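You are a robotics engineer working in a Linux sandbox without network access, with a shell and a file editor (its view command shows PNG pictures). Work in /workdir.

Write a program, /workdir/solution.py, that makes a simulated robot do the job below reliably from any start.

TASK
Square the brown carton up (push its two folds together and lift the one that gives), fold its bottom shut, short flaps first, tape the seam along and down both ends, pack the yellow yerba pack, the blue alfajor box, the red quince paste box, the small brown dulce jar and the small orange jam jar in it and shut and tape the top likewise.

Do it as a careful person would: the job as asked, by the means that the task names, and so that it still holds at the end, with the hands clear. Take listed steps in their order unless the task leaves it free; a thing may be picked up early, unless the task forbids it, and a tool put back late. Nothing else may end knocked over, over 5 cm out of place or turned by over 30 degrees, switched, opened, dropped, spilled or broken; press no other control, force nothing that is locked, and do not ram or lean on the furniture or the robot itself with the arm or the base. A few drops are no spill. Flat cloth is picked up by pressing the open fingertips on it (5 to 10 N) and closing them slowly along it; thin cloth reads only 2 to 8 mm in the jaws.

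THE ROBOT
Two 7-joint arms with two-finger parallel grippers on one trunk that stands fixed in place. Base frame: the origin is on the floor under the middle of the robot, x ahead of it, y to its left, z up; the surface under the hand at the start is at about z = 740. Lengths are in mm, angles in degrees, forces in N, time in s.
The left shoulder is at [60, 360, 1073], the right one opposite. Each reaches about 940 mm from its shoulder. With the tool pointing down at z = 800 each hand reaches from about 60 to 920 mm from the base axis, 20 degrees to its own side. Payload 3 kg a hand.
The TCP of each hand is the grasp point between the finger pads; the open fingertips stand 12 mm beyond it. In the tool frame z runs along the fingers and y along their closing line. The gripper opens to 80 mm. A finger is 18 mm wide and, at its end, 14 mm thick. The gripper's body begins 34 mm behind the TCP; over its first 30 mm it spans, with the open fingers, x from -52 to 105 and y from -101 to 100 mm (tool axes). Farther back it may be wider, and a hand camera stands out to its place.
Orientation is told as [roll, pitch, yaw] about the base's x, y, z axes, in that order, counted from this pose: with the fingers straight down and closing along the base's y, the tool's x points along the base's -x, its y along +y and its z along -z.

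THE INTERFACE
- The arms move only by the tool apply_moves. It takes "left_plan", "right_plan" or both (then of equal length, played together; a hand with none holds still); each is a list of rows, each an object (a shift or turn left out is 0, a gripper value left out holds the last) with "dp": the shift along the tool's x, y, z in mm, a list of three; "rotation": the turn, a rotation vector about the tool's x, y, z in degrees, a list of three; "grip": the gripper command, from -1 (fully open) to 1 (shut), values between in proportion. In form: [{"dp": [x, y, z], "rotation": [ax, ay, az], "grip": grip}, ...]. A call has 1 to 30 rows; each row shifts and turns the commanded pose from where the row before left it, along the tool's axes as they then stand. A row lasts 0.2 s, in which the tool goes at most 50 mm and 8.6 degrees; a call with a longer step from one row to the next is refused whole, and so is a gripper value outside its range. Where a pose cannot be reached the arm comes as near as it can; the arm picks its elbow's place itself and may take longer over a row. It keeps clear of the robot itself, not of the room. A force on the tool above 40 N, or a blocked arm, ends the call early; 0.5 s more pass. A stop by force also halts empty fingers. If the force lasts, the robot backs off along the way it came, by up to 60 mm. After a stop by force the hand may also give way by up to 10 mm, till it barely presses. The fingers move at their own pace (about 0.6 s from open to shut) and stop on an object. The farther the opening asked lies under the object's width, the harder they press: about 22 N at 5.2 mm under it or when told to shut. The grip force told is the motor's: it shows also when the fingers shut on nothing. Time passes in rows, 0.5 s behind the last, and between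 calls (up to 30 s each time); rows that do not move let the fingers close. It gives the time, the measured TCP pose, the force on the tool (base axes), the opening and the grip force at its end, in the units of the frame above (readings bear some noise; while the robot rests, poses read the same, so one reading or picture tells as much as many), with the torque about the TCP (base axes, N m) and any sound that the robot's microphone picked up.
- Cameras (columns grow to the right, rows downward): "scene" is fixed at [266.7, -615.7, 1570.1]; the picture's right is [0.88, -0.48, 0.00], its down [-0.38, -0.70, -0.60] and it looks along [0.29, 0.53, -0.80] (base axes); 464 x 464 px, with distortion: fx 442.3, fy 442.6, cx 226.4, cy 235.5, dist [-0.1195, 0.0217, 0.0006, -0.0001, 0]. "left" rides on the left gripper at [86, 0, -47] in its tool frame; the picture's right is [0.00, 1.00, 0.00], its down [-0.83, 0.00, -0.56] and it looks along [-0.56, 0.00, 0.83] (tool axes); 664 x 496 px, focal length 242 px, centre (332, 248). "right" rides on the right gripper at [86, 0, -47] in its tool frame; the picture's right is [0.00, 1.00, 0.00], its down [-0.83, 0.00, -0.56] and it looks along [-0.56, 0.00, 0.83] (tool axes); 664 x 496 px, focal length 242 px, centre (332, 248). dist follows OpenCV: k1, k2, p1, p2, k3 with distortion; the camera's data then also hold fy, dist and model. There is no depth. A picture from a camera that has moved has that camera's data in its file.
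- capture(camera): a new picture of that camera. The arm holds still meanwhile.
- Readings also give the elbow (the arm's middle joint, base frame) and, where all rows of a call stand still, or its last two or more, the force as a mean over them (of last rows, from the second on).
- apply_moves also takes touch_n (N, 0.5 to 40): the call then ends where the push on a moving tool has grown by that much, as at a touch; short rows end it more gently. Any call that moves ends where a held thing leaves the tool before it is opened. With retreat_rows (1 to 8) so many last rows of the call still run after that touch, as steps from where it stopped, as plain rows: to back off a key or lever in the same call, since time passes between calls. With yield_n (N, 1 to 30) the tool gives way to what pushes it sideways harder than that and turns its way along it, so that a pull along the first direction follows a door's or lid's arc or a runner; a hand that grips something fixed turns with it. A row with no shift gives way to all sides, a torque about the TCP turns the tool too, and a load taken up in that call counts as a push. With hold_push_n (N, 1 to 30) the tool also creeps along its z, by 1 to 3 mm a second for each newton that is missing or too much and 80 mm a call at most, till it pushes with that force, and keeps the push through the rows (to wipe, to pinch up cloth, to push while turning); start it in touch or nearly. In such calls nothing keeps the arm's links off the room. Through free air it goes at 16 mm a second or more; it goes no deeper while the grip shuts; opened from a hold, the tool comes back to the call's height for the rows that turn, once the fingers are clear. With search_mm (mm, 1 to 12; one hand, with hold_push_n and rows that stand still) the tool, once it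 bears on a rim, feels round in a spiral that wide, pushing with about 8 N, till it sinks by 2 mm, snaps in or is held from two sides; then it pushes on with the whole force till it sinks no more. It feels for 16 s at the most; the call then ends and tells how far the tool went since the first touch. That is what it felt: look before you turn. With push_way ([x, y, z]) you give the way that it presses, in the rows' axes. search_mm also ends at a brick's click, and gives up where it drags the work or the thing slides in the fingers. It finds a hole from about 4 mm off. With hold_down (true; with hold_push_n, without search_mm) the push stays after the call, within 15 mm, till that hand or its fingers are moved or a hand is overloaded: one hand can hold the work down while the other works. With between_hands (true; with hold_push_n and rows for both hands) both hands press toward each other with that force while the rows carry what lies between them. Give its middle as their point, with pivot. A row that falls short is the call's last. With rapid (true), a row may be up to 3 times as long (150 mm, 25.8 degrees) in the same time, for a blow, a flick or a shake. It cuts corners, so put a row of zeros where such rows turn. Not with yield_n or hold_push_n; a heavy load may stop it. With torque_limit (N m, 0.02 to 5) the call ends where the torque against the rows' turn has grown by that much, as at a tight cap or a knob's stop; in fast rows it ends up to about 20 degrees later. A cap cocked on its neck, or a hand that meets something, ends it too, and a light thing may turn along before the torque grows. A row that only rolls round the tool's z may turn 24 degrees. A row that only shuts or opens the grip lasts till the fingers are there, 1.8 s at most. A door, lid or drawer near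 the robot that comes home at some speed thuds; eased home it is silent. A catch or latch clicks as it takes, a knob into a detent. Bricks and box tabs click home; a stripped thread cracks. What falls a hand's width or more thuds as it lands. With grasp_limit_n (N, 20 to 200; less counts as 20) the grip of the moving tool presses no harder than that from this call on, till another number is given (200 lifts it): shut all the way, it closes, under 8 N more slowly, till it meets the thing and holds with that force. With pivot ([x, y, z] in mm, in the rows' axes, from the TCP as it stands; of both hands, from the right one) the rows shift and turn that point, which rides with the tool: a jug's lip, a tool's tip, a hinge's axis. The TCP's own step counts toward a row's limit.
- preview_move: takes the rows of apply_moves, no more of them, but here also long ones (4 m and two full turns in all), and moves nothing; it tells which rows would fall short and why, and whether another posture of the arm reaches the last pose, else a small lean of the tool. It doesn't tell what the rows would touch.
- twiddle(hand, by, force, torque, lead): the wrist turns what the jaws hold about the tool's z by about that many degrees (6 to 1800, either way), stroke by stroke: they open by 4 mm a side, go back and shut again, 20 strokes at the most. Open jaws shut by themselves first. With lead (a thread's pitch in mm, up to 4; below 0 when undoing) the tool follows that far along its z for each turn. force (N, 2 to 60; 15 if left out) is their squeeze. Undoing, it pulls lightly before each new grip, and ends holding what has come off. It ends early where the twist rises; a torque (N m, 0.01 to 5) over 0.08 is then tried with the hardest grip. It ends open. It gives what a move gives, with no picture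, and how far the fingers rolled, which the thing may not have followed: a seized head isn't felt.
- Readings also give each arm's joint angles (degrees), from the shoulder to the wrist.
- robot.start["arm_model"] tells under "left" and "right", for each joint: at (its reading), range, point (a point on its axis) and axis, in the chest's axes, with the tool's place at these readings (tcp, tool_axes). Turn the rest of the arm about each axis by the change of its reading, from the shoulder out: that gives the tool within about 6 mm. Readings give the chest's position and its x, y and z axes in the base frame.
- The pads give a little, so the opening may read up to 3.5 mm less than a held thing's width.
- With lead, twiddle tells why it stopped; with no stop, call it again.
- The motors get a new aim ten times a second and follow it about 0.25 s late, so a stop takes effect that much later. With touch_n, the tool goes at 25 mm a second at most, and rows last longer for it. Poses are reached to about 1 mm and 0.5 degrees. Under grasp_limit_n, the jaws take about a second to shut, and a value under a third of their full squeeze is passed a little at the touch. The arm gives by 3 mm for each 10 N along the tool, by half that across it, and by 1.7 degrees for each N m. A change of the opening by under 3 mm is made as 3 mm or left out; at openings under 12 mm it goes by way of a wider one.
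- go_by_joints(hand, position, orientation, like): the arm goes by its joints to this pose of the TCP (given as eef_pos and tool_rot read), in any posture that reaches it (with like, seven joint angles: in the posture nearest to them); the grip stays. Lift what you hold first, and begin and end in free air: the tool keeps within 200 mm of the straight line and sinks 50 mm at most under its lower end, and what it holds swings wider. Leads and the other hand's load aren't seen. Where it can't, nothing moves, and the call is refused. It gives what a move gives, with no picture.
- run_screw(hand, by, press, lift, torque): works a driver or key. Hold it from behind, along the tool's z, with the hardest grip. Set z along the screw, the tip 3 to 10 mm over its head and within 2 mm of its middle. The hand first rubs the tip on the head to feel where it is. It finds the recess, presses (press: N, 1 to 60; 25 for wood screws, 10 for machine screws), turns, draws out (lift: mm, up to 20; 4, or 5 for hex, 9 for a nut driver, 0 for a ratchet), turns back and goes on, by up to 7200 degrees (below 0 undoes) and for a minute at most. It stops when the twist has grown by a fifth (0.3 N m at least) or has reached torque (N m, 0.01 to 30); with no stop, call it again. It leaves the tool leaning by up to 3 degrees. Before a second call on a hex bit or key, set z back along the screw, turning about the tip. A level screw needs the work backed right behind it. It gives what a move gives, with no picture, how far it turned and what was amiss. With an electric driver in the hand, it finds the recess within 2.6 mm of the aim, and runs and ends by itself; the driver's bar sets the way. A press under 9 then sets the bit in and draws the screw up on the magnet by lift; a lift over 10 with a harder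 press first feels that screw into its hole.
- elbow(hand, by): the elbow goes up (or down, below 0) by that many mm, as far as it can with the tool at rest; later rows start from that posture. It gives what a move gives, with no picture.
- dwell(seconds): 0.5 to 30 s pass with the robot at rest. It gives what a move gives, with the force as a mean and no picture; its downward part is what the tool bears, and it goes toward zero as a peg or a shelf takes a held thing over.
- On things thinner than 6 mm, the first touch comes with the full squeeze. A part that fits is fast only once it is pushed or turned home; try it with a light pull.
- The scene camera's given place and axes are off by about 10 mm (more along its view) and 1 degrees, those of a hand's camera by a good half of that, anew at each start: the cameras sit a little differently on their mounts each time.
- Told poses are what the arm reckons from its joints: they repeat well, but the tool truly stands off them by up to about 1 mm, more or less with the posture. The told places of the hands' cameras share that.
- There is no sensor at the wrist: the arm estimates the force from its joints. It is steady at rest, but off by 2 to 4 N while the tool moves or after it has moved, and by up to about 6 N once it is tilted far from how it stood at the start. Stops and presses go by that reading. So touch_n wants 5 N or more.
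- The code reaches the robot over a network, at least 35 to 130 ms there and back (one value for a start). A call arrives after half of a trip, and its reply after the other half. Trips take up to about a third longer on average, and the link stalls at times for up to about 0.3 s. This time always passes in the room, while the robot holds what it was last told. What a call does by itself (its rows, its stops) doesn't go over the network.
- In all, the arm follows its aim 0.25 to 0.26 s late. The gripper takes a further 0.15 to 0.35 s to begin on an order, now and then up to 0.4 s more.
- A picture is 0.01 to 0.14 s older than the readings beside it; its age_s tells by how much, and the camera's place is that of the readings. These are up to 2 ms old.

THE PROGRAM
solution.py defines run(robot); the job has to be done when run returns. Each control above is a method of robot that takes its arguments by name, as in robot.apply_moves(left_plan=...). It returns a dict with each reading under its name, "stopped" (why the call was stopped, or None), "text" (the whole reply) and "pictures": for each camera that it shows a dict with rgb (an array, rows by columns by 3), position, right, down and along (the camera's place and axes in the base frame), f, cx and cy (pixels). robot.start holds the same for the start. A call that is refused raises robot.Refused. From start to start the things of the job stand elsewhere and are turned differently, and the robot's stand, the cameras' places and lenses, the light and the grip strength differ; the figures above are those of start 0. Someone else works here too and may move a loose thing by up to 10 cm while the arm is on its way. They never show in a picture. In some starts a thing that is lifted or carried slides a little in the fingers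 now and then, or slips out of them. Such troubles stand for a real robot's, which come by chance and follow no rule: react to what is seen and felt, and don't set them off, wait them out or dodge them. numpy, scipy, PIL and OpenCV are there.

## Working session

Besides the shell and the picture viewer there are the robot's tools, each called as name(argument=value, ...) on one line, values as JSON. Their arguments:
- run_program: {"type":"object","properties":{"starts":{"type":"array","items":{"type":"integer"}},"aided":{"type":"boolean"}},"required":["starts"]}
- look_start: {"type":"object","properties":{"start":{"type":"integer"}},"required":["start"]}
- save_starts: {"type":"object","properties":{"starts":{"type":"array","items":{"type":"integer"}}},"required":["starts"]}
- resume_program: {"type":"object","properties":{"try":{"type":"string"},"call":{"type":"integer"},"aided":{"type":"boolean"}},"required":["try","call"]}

Start 0 reads:
time: 0.0
left_eef_pos: [537.4, 214.3, 1037.6]
left_tool_rot: [0.0, 0.0, -0.1]
left_wrist_force: [0.0, 0.0, 0.0]
left_torque: [0.0, 0.0, 0.0]
left_opening: 80.0
left_grip_force: 0.0
left_joint angles: [10.2, -6.1, 6.7, 130.9, 0.9, 55.1, 16.2]
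left_elbow: [105.1, 342.0, 1395.9]
right_eef_pos: [553.8, -236.0, 1084.6]
right_tool_rot: [0.0, 0.0, 0.0]
right_wrist_force: [0.0, 0.0, 0.0]
right_torque: [0.0, 0.0, 0.0]
right_opening: 80.0
right_grip_force: 0.1
right_joint angles: [8.2, -7.1, 5.8, 124.8, 0.8, 62.4, 13.5]
right_elbow: [99.9, -346.0, 1397.0]
chest position: [0.1, -0.0, 1073.0]
chest axes: [[1.0, -0.0002, 0.0], [0.0002, 1.0, 0.0], [0.0, 0.0, 1.0]]
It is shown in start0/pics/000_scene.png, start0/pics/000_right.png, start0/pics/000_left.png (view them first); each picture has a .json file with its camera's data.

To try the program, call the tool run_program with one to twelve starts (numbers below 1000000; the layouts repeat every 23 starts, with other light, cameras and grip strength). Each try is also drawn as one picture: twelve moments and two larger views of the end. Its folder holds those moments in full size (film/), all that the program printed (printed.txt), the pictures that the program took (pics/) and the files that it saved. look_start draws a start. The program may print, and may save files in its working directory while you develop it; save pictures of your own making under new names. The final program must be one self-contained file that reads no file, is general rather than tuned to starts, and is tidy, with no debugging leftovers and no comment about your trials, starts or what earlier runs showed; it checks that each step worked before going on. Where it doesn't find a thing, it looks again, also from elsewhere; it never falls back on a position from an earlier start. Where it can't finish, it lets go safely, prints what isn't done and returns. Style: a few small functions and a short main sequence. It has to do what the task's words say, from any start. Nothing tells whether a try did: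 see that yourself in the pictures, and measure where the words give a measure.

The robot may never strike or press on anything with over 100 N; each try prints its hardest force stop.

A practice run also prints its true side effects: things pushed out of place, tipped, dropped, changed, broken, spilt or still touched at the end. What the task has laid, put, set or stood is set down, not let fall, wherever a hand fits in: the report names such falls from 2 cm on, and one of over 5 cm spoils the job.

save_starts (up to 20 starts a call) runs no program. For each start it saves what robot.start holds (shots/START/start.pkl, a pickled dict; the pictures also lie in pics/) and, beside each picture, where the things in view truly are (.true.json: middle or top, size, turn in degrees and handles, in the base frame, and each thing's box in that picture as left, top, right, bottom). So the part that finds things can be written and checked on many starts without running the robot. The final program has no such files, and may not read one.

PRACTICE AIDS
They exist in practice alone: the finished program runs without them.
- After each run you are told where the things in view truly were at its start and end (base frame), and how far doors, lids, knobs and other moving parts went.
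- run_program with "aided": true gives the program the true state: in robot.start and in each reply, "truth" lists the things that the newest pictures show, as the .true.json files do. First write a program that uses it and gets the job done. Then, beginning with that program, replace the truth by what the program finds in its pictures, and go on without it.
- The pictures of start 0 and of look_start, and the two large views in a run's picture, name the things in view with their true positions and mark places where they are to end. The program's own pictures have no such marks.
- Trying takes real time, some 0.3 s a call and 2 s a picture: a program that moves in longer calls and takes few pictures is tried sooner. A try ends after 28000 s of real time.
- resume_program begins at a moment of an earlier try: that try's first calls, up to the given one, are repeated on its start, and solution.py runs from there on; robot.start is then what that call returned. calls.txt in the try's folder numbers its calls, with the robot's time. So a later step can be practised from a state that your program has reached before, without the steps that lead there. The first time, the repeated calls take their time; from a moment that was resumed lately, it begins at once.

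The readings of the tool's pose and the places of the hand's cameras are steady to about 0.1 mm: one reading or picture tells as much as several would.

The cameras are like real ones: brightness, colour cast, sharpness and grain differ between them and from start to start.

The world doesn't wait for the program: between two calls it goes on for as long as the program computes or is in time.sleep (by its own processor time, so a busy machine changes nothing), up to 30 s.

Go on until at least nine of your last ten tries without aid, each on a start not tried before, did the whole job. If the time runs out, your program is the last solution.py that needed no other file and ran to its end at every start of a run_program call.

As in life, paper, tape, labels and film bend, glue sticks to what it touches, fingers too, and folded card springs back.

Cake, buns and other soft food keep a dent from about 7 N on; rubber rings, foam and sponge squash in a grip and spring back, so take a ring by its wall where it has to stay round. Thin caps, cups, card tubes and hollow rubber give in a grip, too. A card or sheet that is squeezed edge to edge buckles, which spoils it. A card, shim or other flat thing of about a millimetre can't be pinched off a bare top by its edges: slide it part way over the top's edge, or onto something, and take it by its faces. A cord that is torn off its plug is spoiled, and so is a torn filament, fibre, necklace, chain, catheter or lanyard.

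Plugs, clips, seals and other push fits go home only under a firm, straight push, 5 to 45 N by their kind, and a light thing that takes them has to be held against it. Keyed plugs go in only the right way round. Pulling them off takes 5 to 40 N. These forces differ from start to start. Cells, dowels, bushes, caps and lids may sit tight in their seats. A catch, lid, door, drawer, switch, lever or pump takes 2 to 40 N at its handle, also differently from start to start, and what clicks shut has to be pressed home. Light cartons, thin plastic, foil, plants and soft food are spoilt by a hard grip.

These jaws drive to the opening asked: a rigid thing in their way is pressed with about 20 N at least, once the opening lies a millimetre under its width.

```bash
cd /workdir; ls -laR . | head -50; cat start0/pics/*.json; nproc; free -g; python3 -c "import numpy, scipy, cv2, PIL; print(numpy.__version__, scipy.__version__, cv2.__version__, PIL.__version__)"; python3 --version
```

```text
.:
total 16
drwxr-xr-x  4 agent agent 4096 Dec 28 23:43 .
drwxr-xr-x 22 root  root  4096 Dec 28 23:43 ..
drwxr-xr-x  2 agent agent 4096 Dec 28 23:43 pics
drwxr-xr-x  3 agent agent 4096 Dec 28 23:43 start0

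./pics:
total 8
drwxr-xr-x 2 agent agent 4096 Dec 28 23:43 .
drwxr-xr-x 4 agent agent 4096 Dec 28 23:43 ..

./start0:
total 12
drwxr-xr-x 3 agent agent 4096 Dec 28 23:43 .
drwxr-xr-x 4 agent agent 4096 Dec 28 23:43 ..
drwxr-xr-x 2 agent agent 4096 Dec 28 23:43 pics

./start0/pics:
total 1284
drwxr-xr-x 2 agent agent   4096 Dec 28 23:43 .
drwxr-xr-x 3 agent agent   4096 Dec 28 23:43 ..
-rw-r--r-- 1 agent agent    190 Jan  1  1970 000_left.json
-rw-r--r-- 1 agent agent 488916 Jan  1  1970 000_left.png
-rw-r--r-- 1 agent agent    191 Jan  1  1970 000_right.json
-rw-r--r-- 1 agent agent 426176 Jan  1  1970 000_right.png
-rw-r--r-- 1 agent agent    275 Jan  1  1970 000_scene.json
-rw-r--r-- 1 agent agent 370300 Jan  1  1970 000_scene.png
{"position": [452.8, 214.0, 1083.8], "right": [0.001, 1.0, 0.0], "down": [0.8263, -0.0008, 0.5634], "along": [0.5634, -0.0006, -0.8263], "f": 241.5, "cx": 332.0, "cy": 248.0, "age_s": 0.113}{"position": [467.6, -235.2, 1132.1], "right": [-0.0007, 1.0, 0.0005], "down": [0.827, 0.0002, 0.5622], "along": [0.5622, 0.0009, -0.827], "f": 241.5, "cx": 332.0, "cy": 248.0, "age_s": 0.12}{"position": [266.7, -615.7, 1570.1], "right": [0.8792, -0.4765, 0.0], "down": [-0.3815, -0.704, -0.5991], "along": [0.2854, 0.5267, -0.8007], "f": 442.3, "cx": 226.4, "cy": 235.5, "fy": 442.6, "dist": [-0.1195, 0.0217, 0.0006, -0.0001, 0], "model": "radial", "age_s": 0.117}2
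               total        used        free      shared  buff/cache   available
Mem:               3           0           3           0           0           3
Swap:              0           0           0
2.3.5 1.16.1 4.12.0 12.3.0
Python 3.13.15
```

View /workdir/start0/pics/000_scene.png

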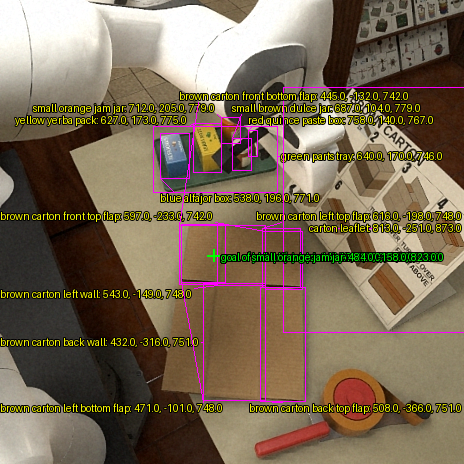

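View /workdir/start0/pics/000_right.png

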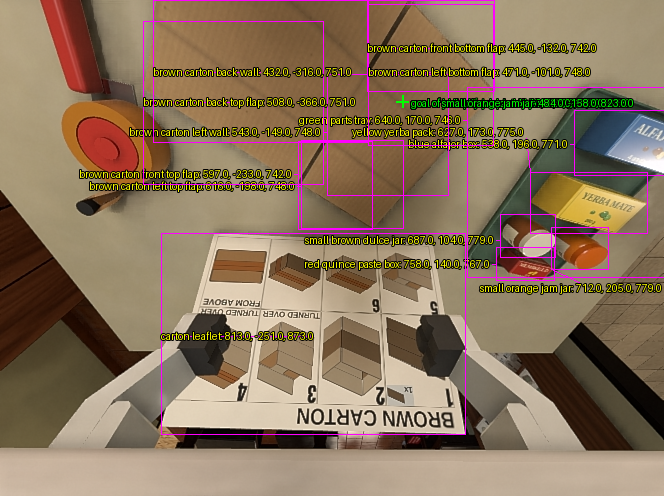

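View /workdir/start0/pics/000_left.png

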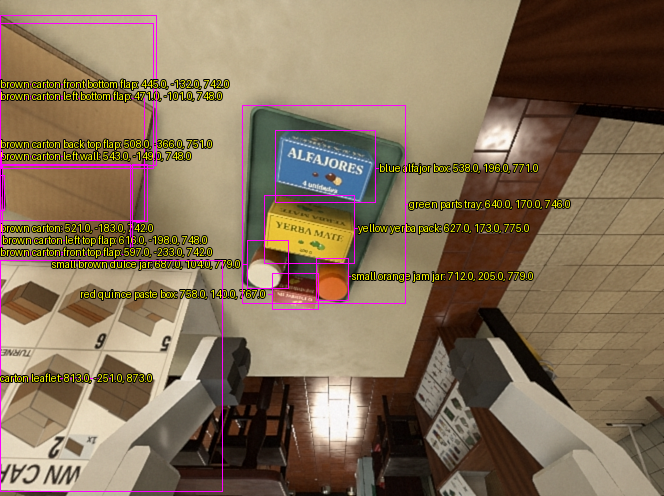

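save_starts(starts=[0,1,2,3,4,5,6,7,8,9,10,11])

```text
shots/0: start.pkl, pics/000_scene.true.json, pics/000_right.true.json, pics/000_left.true.json
shots/1: start.pkl, pics/000_scene.true.json, pics/000_right.true.json, pics/000_left.true.json
shots/2: start.pkl, pics/000_scene.true.json, pics/000_right.true.json, pics/000_left.true.json
shots/3: start.pkl, pics/000_scene.true.json, pics/000_right.true.json, pics/000_left.true.json
shots/4: start.pkl, pics/000_scene.true.json, pics/000_right.true.json, pics/000_left.true.json
shots/5: start.pkl, pics/000_scene.true.json, pics/000_right.true.json, pics/000_left.true.json
shots/6: start.pkl, pics/000_scene.true.json, pics/000_right.true.json, pics/000_left.true.json
shots/7: start.pkl, pics/000_scene.true.json, pics/000_right.true.json, pics/000_left.true.json
shots/8: start.pkl, pics/000_scene.true.json, pics/000_right.true.json, pics/000_left.true.json
shots/9: start.pkl, pics/000_scene.true.json, pics/000_right.true.json, pics/000_left.true.json
shots/10: start.pkl, pics/000_scene.true.json, pics/000_right.true.json, pics/000_left.true.json
shots/11: start.pkl, pics/000_scene.true.json, pics/000_right.true.json, pics/000_left.true.json
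```

look_start(start=1)

```text
time: 0.0
left_eef_pos: [659.6, 223.7, 1059.2]
left_tool_rot: [0.0, 0.1, 0.0]
left_wrist_force: [0.0, 0.0, 0.0]
left_torque: [0.0, 0.0, 0.0]
left_opening: 80.0
left_grip_force: 0.1
left_joint angles: [8.7, 12.1, 4.4, 104.5, -0.9, 63.5, 13.4]
left_elbow: [203.9, 330.9, 1365.1]
right_eef_pos: [610.1, -266.2, 1008.8]
right_tool_rot: [0.0, 0.0, 0.0]
right_wrist_force: [0.0, 0.0, 0.0]
right_torque: [0.0, 0.0, 0.0]
right_opening: 80.0
right_grip_force: 0.0
right_joint angles: [4.9, 5.6, 4.9, 121.1, -0.6, 53.3, 10.1]
right_elbow: [171.9, -343.1, 1379.0]
chest position: [-0.1, 0.0, 1072.9]
chest axes: [[1.0, -0.0002, 0.0], [0.0002, 1.0, 0.0], [0.0, 0.0, 1.0]]
pictures: runs/002_start1/pics/000_scene.png, runs/002_start1/pics/000_right.png, runs/002_start1/pics/000_left.png
```

```bash
cd /workdir; cat shots/0/pics/000_scene.true.json; echo; cat shots/0/pics/000_right.true.json; echo; python3 -c "
import pickle
d=pickle.load(open('shots/0/start.pkl','rb'))
for k,v in d.items():
    if k=='pictures':
        for c,p in v.items(): print(c,{a:(b if a!='rgb' else b.shape) for a,b in p.items()})
    else: print(k,repr(v))
"
```

```text
{"time_s": 0.0, "things": [{"name": "brown carton", "centre": [521.0, -183.0, 742.0], "size": [240.0, 101.0, 4.0], "yaw": -124.0, "tilt": 0, "foot_top_z": [740.0, 743.0]}, {"name": "yellow yerba pack", "centre": [627.0, 173.0, 775.0], "size": [115.0, 55.0, 60.0], "yaw": 76.0, "tilt": 0, "foot_top_z": [745.0, 805.0], "box": [193, 123, 221, 172]}, {"name": "brown carton inside", "top": [484.0, -158.0, 823.0], "size": [228.0, 148.0], "yaw": -124.0}, {"name": "blue alfajor box", "centre": [538.0, 196.0, 771.0], "size": [110.0, 52.0, 52.0], "yaw": 76.0, "tilt": 0, "foot_top_z": [745.0, 797.0], "box": [160, 133, 189, 178]},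 {"name": "red quince paste box", "centre": [758.0, 140.0, 767.0], "size": [75.0, 32.0, 45.0], "yaw": 76.0, "tilt": 0, "foot_top_z": [745.0, 790.0], "box": [248, 130, 257, 156]}, {"name": "small brown dulce jar", "centre": [687.0, 104.0, 779.0], "size": [51.0, 51.0, 68.0], "yaw": 76.0, "tilt": 0, "foot_top_z": [745.0, 812.0], "box": [232, 138, 251, 170]}, {"name": "small orange jam jar", "centre": [712.0, 205.0, 779.0], "size": [51.0, 51.0, 68.0], "yaw": 76.0, "tilt": 0, "foot_top_z": [745.0, 812.0], "box": [221, 117, 240, 143]}, {"name": "green parts tray", "centre": [640.0, 170.0, 746.0], "size": [200.0, 300.0, 13.0], "yaw": 76.0, "tilt": 0, "foot_top_z": [740.0, 753.0], "box": [153, 126, 277, 192]}, {"name": "brown carton left top flap", "centre": [616.0, -198.0, 748.0], "handles": [[643.0, -216.0, 748.0]], "moves": "turns", "axis": [0.55, 0.83, -0.03], "pivot": [582.0, -175.0, 748.0], "now": 0.0, "shut_open": [90.0, 0.0], "box": [262, 228, 300, 287]}, {"name": "brown carton front top flap", "centre": [597.0, -233.0, 742.0], "handles": [[624.0, -251.0, 742.0]], "moves": "turns", "axis": [-0.55, -0.83, 0.0], "pivot": [563.0, -211.0, 742.0], "now": 0.0, "shut_open": [90.0, 0.0], "box": [265, 231, 302, 289]}, {"name": "brown carton left wall", "centre": [543.0, -149.0, 748.0], "moves": "turns", "axis": [-0.83, 0.55, 0.0], "pivot": [499.0, -216.0, 749.0], "now": 2.0, "shut_open": [90.0, 0.0], "box": [217, 225, 265, 285]}, {"name": "brown carton back top flap", "centre": [508.0, -366.0, 751.0], "handles": [[535.0, -384.0, 751.0]], "moves": "turns", "axis": [0.55, 0.83, 0.0], "pivot": [475.0, -344.0, 751.0], "now": 0.0, "shut_open": [90.0, 0.0], "box": [260, 287, 305, 401]}, {"name": "brown carton back wall", "centre": [432.0, -316.0, 751.0], "moves": "turns", "axis": [-0.83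, 0.55, 0.0], "pivot": [366.0, -415.0, 749.0], "now": 178.0, "shut_open": [90.0, 0.0], "box": [203, 283, 265, 400]}, {"name": "carton leaflet", "centre": [813.0, -251.0, 873.0], "size": [420.0, 193.0, 265.0], "yaw": -93.0, "tilt": 0, "foot_top_z": [740.0, 1005.0], "box": [283, 87, 472, 332]}, {"name": "brown carton left bottom flap", "centre": [471.0, -101.0, 748.0], "handles": [[430.0, -104.0, 749.0]], "moves": "turns", "axis": [-0.55, -0.83, 0.03], "pivot": [505.0, -123.0, 748.0], "now": 0.0, "shut_open": [90.0, 0.0], "box": [181, 224, 225, 282]}, {"name": "brown carton front bottom flap", "centre": [445.0, -132.0, 742.0], "handles": [[440.0, -82.0, 742.0]], "moves": "turns", "axis": [0.55, 0.83, 0.0], "pivot": [479.0, -154.0, 742.0], "now": 0.0, "shut_open": [90.0, 0.0], "box": [179, 225, 217, 284]}]}
{"time_s": 0.0, "things": [{"name": "brown carton", "centre": [521.0, -183.0, 742.0], "size": [240.0, 101.0, 4.0], "yaw": -124.0, "tilt": 0, "foot_top_z": [740.0, 743.0]}, {"name": "yellow yerba pack", "centre": [627.0, 173.0, 775.0], "size": [115.0, 55.0, 60.0], "yaw": 76.0, "tilt": 0, "foot_top_z": [745.0, 805.0], "box": [530, 172, 647, 233]}, {"name": "brown carton inside", "top": [484.0, -158.0, 823.0], "size": [228.0, 148.0], "yaw": -124.0}, {"name": "blue alfajor box", "centre": [538.0, 196.0, 771.0], "size": [110.0, 52.0, 52.0], "yaw": 76.0, "tilt": 0, "foot_top_z": [745.0, 797.0], "box": [574, 110, 664, 175]}, {"name": "red quince paste box", "centre": [758.0, 140.0, 767.0], "size": [75.0, 32.0, 45.0], "yaw": 76.0, "tilt": 0, "foot_top_z": [745.0, 790.0], "box": [496, 247, 554, 280]}, {"name": "small brown dulce jar", "centre": [687.0, 104.0, 779.0], "size": [51.0, 51.0, 68.0], "yaw": 76.0, "tilt": 0, "foot_top_z": [745.0, 812.0], "box": [500, 214, 555, 257]}, {"name":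 "small orange jam jar", "centre": [712.0, 205.0, 779.0], "size": [51.0, 51.0, 68.0], "yaw": 76.0, "tilt": 0, "foot_top_z": [745.0, 812.0], "box": [551, 227, 608, 269]}, {"name": "green parts tray", "centre": [640.0, 170.0, 746.0], "size": [200.0, 300.0, 13.0], "yaw": 76.0, "tilt": 0, "foot_top_z": [740.0, 753.0], "box": [467, 87, 664, 277]}, {"name": "brown carton left top flap", "centre": [616.0, -198.0, 748.0], "handles": [[643.0, -216.0, 748.0]], "moves": "turns", "axis": [0.55, 0.83, -0.03], "pivot": [582.0, -175.0, 748.0], "now": 0.0, "shut_open": [90.0, 0.0], "box": [301, 140, 403, 228]}, {"name": "brown carton front top flap", "centre": [597.0, -233.0, 742.0], "handles": [[624.0, -251.0, 742.0]], "moves": "turns", "axis": [-0.55, -0.83, 0.0], "pivot": [563.0, -211.0, 742.0], "now": 0.0, "shut_open": [90.0, 0.0], "box": [298, 141, 372, 229]}, {"name": "brown carton left wall", "centre": [543.0, -149.0, 748.0], "moves": "turns", "axis": [-0.83, 0.55, 0.0], "pivot": [499.0, -216.0, 749.0], "now": 2.0, "shut_open": [90.0, 0.0], "box": [327, 74, 448, 195]}, {"name": "brown carton back top flap", "centre": [508.0, -366.0, 751.0], "handles": [[535.0, -384.0, 751.0]], "moves": "turns", "axis": [0.55, 0.83, 0.0], "pivot": [475.0, -344.0, 751.0], "now": 0.0, "shut_open": [90.0, 0.0], "box": [143, 21, 323, 184]}, {"name": "brown carton back wall", "centre": [432.0, -316.0, 751.0], "moves": "turns", "axis": [-0.83, 0.55, 0.0], "pivot": [366.0, -415.0, 749.0], "now": 178.0, "shut_open": [90.0, 0.0], "box": [153, 0, 368, 142]}, {"name": "carton leaflet", "centre": [813.0, -251.0, 873.0], "size": [420.0, 193.0, 265.0], "yaw": -93.0, "tilt": 0, "foot_top_z": [740.0, 1005.0], "box": [161, 233, 465, 434]}, {"name": "brown carton left bottom flap", "centre": [471.0, -101.0, 748.0],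 "handles": [[430.0, -104.0, 749.0]], "moves": "turns", "axis": [-0.55, -0.83, 0.03], "pivot": [505.0, -123.0, 748.0], "now": 0.0, "shut_open": [90.0, 0.0], "box": [368, 4, 493, 145]}, {"name": "brown carton front bottom flap", "centre": [445.0, -132.0, 742.0], "handles": [[440.0, -82.0, 742.0]], "moves": "turns", "axis": [0.55, 0.83, 0.0], "pivot": [479.0, -154.0, 742.0], "now": 0.0, "shut_open": [90.0, 0.0], "box": [367, 0, 494, 91]}]}
stopped None
text 'time: 0.0\nleft_eef_pos: [537.4, 214.3, 1037.6]\nleft_tool_rot: [0.0, 0.0, -0.1]\nleft_wrist_force: [0.0, 0.0, 0.0]\nleft_torque: [0.0, 0.0, 0.0]\nleft_opening: 80.0\nleft_grip_force: 0.0\nleft_joint angles: [10.2, -6.1, 6.7, 130.9, 0.9, 55.1, 16.2]\nleft_elbow: [105.1, 342.0, 1395.9]\nright_eef_pos: [553.8, -236.0, 1084.6]\nright_tool_rot: [0.0, 0.0, 0.0]\nright_wrist_force: [0.0, 0.0, 0.0]\nright_torque: [0.0, 0.0, 0.0]\nright_opening: 80.0\nright_grip_force: 0.1\nright_joint angles: [8.2, -7.1, 5.8, 124.8, 0.8, 62.4, 13.5]\nright_elbow: [99.9, -346.0, 1397.0]\nchest position: [0.1, -0.0, 1073.0]\nchest axes: [[1.0, -0.0002, 0.0], [0.0002, 1.0, 0.0], [0.0, 0.0, 1.0]]'
time 0.0
left_eef_pos [537.4, 214.3, 1037.6]
left_tool_rot [0.0, 0.0, -0.1]
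left_wrist_force [0.0, 0.0, 0.0]
left_torque [0.0, 0.0, 0.0]
left_opening 80.0
left_grip_force 0.0
left_joint angles [10.2, -6.1, 6.7, 130.9, 0.9, 55.1, 16.2]
left_elbow [105.1, 342.0, 1395.9]
right_eef_pos [553.8, -236.0, 1084.6]
right_tool_rot [0.0, 0.0, 0.0]
right_wrist_force [0.0, 0.0, 0.0]
right_torque [0.0, 0.0, 0.0]
right_opening 80.0
right_grip_force 0.1
right_joint angles [8.2, -7.1, 5.8, 124.8, 0.8, 62.4, 13.5]
right_elbow [99.9, -346.0, 1397.0]
chest position [0.1, -0.0, 1073.0]
chest axes [[1.0, -0.0002, 0.0], [0.0002, 1.0, 0.0], [0.0, 0.0, 1.0]]
scene {'position': array([ 266.7, -615.7, 1570.1]), 'right': array([ 0.8792, -0.4765,  0.    ]), 'down': array([-0.3815, -0.704 , -0.5991]), 'along': array([ 0.2854,  0.5267, -0.8007]), 'f': 442.3, 'cx': 226.4, 'cy': 235.5, 'fy': 442.6, 'dist': array([-1.195e-01,  2.170e-02,  6.000e-04, -1.000e-04,  0.000e+00]), 'model': 'radial', 'age_s': 0.117, 'rgb': (464, 464, 3)}
right {'position': array([ 467.6, -235.2, 1132.1]), 'right': array([-7.e-04,  1.e+00,  5.e-04]), 'down': array([8.270e-01, 2.000e-04, 5.622e-01]), 'along': array([ 0.5622,  0.0009, -0.827 ]), 'f': 241.5, 'cx': 332.0, 'cy': 248.0, 'age_s': 0.12, 'rgb': (496, 664, 3)}
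left {'position': array([ 452.8,  214. , 1083.8]), 'right': array([0.001, 1.   , 0.   ]), 'down': array([ 8.263e-01, -8.000e-04,  5.634e-01]), 'along': array([ 5.634e-01, -6.000e-04, -8.263e-01]), 'f': 241.5, 'cx': 332.0, 'cy': 248.0, 'age_s': 0.113, 'rgb': (496, 664, 3)}
arm_model {'left': {'at': [10.17, -6.12, 6.67, 130.89, 0.88, 55.14, 16.23], 'range': [[-164.0, 164.0], [-99.0, 99.0], [-164.0, 164.0], [6.0, 174.0], [-164.0, 164.0], [-33.0, 179.0], [-209.0, 119.0]], 'point': [[60.0, 360.0, 0.0], [60.0, 360.0, 0.0], [26.8, 365.9, 314.2], [105.3, 342.1, 322.9], [452.8, 239.2, 171.4], [452.8, 239.2, 171.4], [537.3, 214.4, 64.5]], 'axis': [[0.0, 0.0, -1.0], [0.1766, 0.9843, 0.0], [0.1049, -0.0188, -0.9943], [0.2891, 0.9572, 0.0124], [-0.788, 0.2306, 0.5709], [0.2807, 0.9598, -0.0002], [-0.0008, 0.0004, 1.0]], 'slides': [False, False, False, False, False, False, False], 'tcp': [537.4, 214.4, -35.5], 'tool_axes': [[-1.0, 0.0013, -0.0008], [0.0013, 1.0, -0.0004], [0.0008, -0.0004, -1.0]]}, 'right': {'at': [8.15, -7.15, 5.77, 124.75, 0.84, 62.39, 13.49], 'range': [[-164.0, 164.0], [-99.0, 99.0], [-164.0, 164.0], [6.0, 174.0], [-164.0, 164.0], [-33.0, 179.0], [-209.0, 119.0]], 'point': [[60.0, -360.0, 0.0], [60.0, -360.0, 0.0], [21.1, -365.6, 313.5], [100.5, -345.8, 323.8], [468.2, -256.3, 218.7], [468.2, -256.3, 218.7], [553.8, -235.8, 111.7]], 'axis': [[0.0, 0.0, 1.0], [-0.1418, 0.9899, 0.0], [-0.1232, -0.0176, 0.9922], [-0.2398, 0.9707, -0.0125], [0.8614, 0.2068, -0.4639], [-0.2332, 0.9724, 0.0004], [-0.0005, 0.0003, -1.0]], 'slides': [False, False, False, False, False, False, False], 'tcp': [553.7, -235.7, 11.7], 'tool_axes': [[-1.0, 0.0, 0.0005], [0.0, 1.0, 0.0003], [-0.0005, 0.0003, -1.0]]}}
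```

save_starts(starts=[12,13,14,15,16,17,18,19,20,21,22])

```text
shots/12: start.pkl, pics/000_scene.true.json, pics/000_right.true.json, pics/000_left.true.json
shots/13: start.pkl, pics/000_scene.true.json, pics/000_right.true.json, pics/000_left.true.json
shots/14: start.pkl, pics/000_scene.true.json, pics/000_right.true.json, pics/000_left.true.json
shots/15: start.pkl, pics/000_scene.true.json, pics/000_right.true.json, pics/000_left.true.json
shots/16: start.pkl, pics/000_scene.true.json, pics/000_right.true.json, pics/000_left.true.json
shots/17: start.pkl, pics/000_scene.true.json, pics/000_right.true.json, pics/000_left.true.json
shots/18: start.pkl, pics/000_scene.true.json, pics/000_right.true.json, pics/000_left.true.json
shots/19: start.pkl, pics/000_scene.true.json, pics/000_right.true.json, pics/000_left.true.json
shots/20: start.pkl, pics/000_scene.true.json, pics/000_right.true.json, pics/000_left.true.json
shots/21: start.pkl, pics/000_scene.true.json, pics/000_right.true.json, pics/000_left.true.json
shots/22: start.pkl, pics/000_scene.true.json, pics/000_right.true.json, pics/000_left.true.json
```

```bash
cd /workdir; mkdir -p dev; cat > dev/mont.py <<'E'
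import pickle,numpy as np,cv2,sys
ims=[]
for s in range(23):
    d=pickle.load(open(f'shots/{s}/start.pkl','rb'))
    im=d['pictures']['scene']['rgb'].copy()
    im=cv2.resize(im,(464,464))
    cv2.putText(im,str(s),(5,25),0,1,(255,0,0),2)
    ims.append(im)
ims.append(np.zeros_like(ims[0]))
for k in range(2):
    M=np.vstack([np.hstack(ims[k*12+r*4:k*12+r*4+4]) for r in range(3)])
    cv2.imwrite(f'dev/m{k}.png',M[:,:,::-1])
E
python3 dev/mont.py
cat > dev/tr.py <<'E'
import json,pickle
for s in range(23):
    T={}
    for c in ['scene','left','right']:
        for t in json.load(open(f'shots/{s}/pics/000_{c}.true.json'))['things']:
            T[t['name']]=t
    d=pickle.load(open(f'shots/{s}/start.pkl','rb'))
    print('==',s,d['pictures']['scene']['position'],d['pictures']['scene']['rgb'].shape,d['pictures']['left']['rgb'].shape)
    for n in ['brown carton','brown carton inside','green parts tray','carton leaflet']:
        t=T.get(n)
        if t: print('  ',n,t.get('centre',t.get('top')),t['size'],t['yaw'])
    print('  ',[n for n in T if 'carton' not in n and n not in ('green parts tray','yellow yerba pack','blue alfajor box','red quince paste box','small brown dulce jar','small orange jam jar')])
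E
python3 dev/tr.py
```

```text
== 0 [ 266.7 -615.7 1570.1] (464, 464, 3) (496, 664, 3)
   brown carton [521.0, -183.0, 742.0] [240.0, 101.0, 4.0] -124.0
   brown carton inside [484.0, -158.0, 823.0] [228.0, 148.0] -124.0
   green parts tray [640.0, 170.0, 746.0] [200.0, 300.0, 13.0] 76.0
   carton leaflet [813.0, -251.0, 873.0] [420.0, 193.0, 265.0] -93.0
   []
== 1 [ 446.    57.6 1738.1] (464, 464, 3) (496, 664, 3)
   brown carton [747.0, -172.0, 742.0] [240.0, 101.0, 4.0] -112.0
   brown carton inside [706.0, -156.0, 823.0] [228.0, 148.0] -112.0
   green parts tray [749.0, 187.0, 746.0] [200.0, 300.0, 13.0] 65.0
   []
== 2 [ 346.2   40.1 1705.2] (464, 464, 3) (496, 664, 3)
   brown carton [560.0, -235.0, 742.0] [240.0, 101.0, 4.0] -90.0
   brown carton inside [515.0, -235.0, 823.0] [228.0, 148.0] -90.0
   green parts tray [709.0, 69.0, 746.0] [200.0, 300.0, 13.0] -112.0
   []
== 3 [ 410.2 -246.4 1776.3] (464, 464, 3) (496, 664, 3)
   brown carton [610.0, -235.0, 742.0] [240.0, 101.0, 4.0] -90.0
   brown carton inside [565.0, -235.0, 823.0] [228.0, 148.0] -90.0
   green parts tray [572.0, 92.0, 746.0] [200.0, 300.0, 13.0] 158.0
   []
== 4 [ 272.4  532.2 1788.7] (464, 464, 3) (496, 664, 3)
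   brown carton [619.0, -287.0, 742.0] [240.0, 101.0, 4.0] -66.0
   brown carton inside [578.0, -305.0, 823.0] [228.0, 148.0] -66.0
   ['dessert plate', 'alfajor']
== 5 [ 368.1  -42.6 1824.9] (464, 464, 3) (496, 664, 3)
   brown carton [598.0, -124.0, 742.0] [240.0, 101.0, 4.0] -78.0
   brown carton inside [555.0, -134.0, 823.0] [228.0, 148.0] -78.0
   green parts tray [664.0, 219.0, 746.0] [200.0, 300.0, 13.0] -106.0
   []
== 6 [ 454.6  116.7 1722.3] (464, 464, 3) (496, 664, 3)
   brown carton [606.0, -113.0, 742.0] [240.0, 101.0, 4.0] -103.0
   brown carton inside [563.0, -103.0, 823.0] [228.0, 148.0] -103.0
   green parts tray [667.0, 175.0, 746.0] [200.0, 300.0, 13.0] 95.0
   []
== 7 [ 380.7   23.8 1727.6] (464, 464, 3) (496, 664, 3)
   brown carton [621.0, -280.0, 742.0] [240.0, 101.0, 4.0] -86.0
   brown carton inside [577.0, -284.0, 823.0] [228.0, 148.0] -86.0
   ['red tape gun']
== 8 [ 255.5  133.1 1770.2] (464, 464, 3) (496, 664, 3)
   brown carton [495.0, -171.0, 742.0] [240.0, 101.0, 4.0] -89.0
   brown carton inside [450.0, -172.0, 823.0] [228.0, 148.0] -89.0
   green parts tray [627.0, 184.0, 746.0] [200.0, 300.0, 13.0] 124.0
   []
== 9 [  26.6 -724.8 1387.2] (464, 464, 3) (496, 664, 3)
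   brown carton [413.0, -165.0, 742.0] [240.0, 101.0, 4.0] -79.0
   brown carton inside [370.0, -174.0, 823.0] [228.0, 148.0] -79.0
   green parts tray [571.0, 172.0, 746.0] [200.0, 300.0, 13.0] 101.0
   carton leaflet [721.0, -226.0, 873.0] [420.0, 193.0, 265.0] -84.0
   []
== 10 [ 246.4   22.6 1726.2] (464, 464, 3) (496, 664, 3)
   brown carton [499.0, -237.0, 742.0] [240.0, 101.0, 4.0] -63.0
   brown carton inside [460.0, -257.0, 823.0] [228.0, 148.0] -63.0
   green parts tray [657.0, 93.0, 746.0] [200.0, 300.0, 13.0] 169.0
   []
== 11 [ 538.7 -389.7 1760.4] (464, 464, 3) (496, 664, 3)
   brown carton [736.0, -260.0, 742.0] [240.0, 101.0, 4.0] -91.0
   brown carton inside [692.0, -259.0, 823.0] [228.0, 148.0] -91.0
   green parts tray [753.0, 93.0, 746.0] [200.0, 300.0, 13.0] -8.0
   []
== 12 [ 290.8  125.  1941.9] (464, 464, 3) (496, 664, 3)
   brown carton inside [515.0, -135.0, 823.0] [228.0, 148.0] -90.0
   ['alfajor', 'dessert plate']
== 13 [ 536.2  125.6 1754.5] (464, 464, 3) (496, 664, 3)
   brown carton [645.0, -177.0, 742.0] [240.0, 101.0, 4.0] -79.0
   brown carton inside [601.0, -185.0, 823.0] [228.0, 148.0] -79.0
   green parts tray [741.0, 165.0, 746.0] [200.0, 300.0, 13.0] -121.0
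   []
== 14 [ 174.6   24.7 2078. ] (464, 464, 3) (496, 664, 3)
   brown carton [587.0, -199.0, 742.0] [240.0, 101.0, 4.0] -96.0
   brown carton inside [542.0, -195.0, 823.0] [228.0, 148.0] -96.0
   green parts tray [540.0, 83.0, 746.0] [200.0, 300.0, 13.0] -77.0
   ['red tape gun']
== 15 [ 354.  -148.1 1758. ] (464, 464, 3) (496, 664, 3)
   brown carton [577.0, -167.0, 742.0] [240.0, 101.0, 4.0] -92.0
   brown carton inside [532.0, -165.0, 823.0] [228.0, 148.0] -92.0
   carton leaflet [865.0, -348.0, 873.0] [420.0, 193.0, 265.0] -100.0
   []
== 16 [ 494.2 -467.2 1737.6] (464, 464, 3) (496, 664, 3)
   brown carton [663.0, -274.0, 742.0] [240.0, 101.0, 4.0] -64.0
   brown carton inside [623.0, -293.0, 823.0] [228.0, 148.0] -64.0
   green parts tray [664.0, 56.0, 746.0] [200.0, 300.0, 13.0] 180.0
   []
== 17 [ 121.3   -9.3 1755.9] (464, 464, 3) (496, 664, 3)
   brown carton [474.0, -175.0, 742.0] [240.0, 101.0, 4.0] -94.0
   brown carton inside [429.0, -172.0, 823.0] [228.0, 148.0] -94.0
   carton leaflet [724.0, -236.0, 873.0] [420.0, 193.0, 265.0] -89.0
   []
== 18 [ 522.1   85.9 1711.6] (464, 464, 3) (496, 664, 3)
   brown carton [564.0, -245.0, 742.0] [240.0, 101.0, 4.0] -81.0
   brown carton inside [519.0, -252.0, 823.0] [228.0, 148.0] -81.0
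   green parts tray [746.0, 24.0, 746.0] [200.0, 300.0, 13.0] 90.0
   []
== 19 [ 238.3 -159.7 2109.3] (464, 464, 3) (496, 664, 3)
   brown carton [651.0, -203.0, 742.0] [240.0, 101.0, 4.0] -90.0
   brown carton inside [606.0, -203.0, 823.0] [228.0, 148.0] -90.0
   green parts tray [672.0, 156.0, 746.0] [200.0, 300.0, 13.0] 13.0
   []
== 20 [ 411.8 -345.8 1731.3] (464, 464, 3) (496, 664, 3)
   brown carton [617.0, -158.0, 742.0] [240.0, 101.0, 4.0] -88.0
   brown carton inside [572.0, -160.0, 823.0] [228.0, 148.0] -88.0
   green parts tray [679.0, 165.0, 746.0] [200.0, 300.0, 13.0] 56.0
   []
== 21 [ 529.7  730.7 1497.9] (464, 464, 3) (496, 664, 3)
   brown carton [669.0, -41.0, 742.0] [240.0, 101.0, 4.0] -96.0
   brown carton inside [625.0, -37.0, 823.0] [228.0, 148.0] -96.0
   green parts tray [828.0, 281.0, 746.0] [200.0, 300.0, 13.0] 8.0
   []
== 22 [ 263.2   26.3 1904.7] (464, 464, 3) (496, 664, 3)
   brown carton inside [537.0, -256.0, 823.0] [228.0, 148.0] -84.0
   ['alfajor', 'dessert plate']
```

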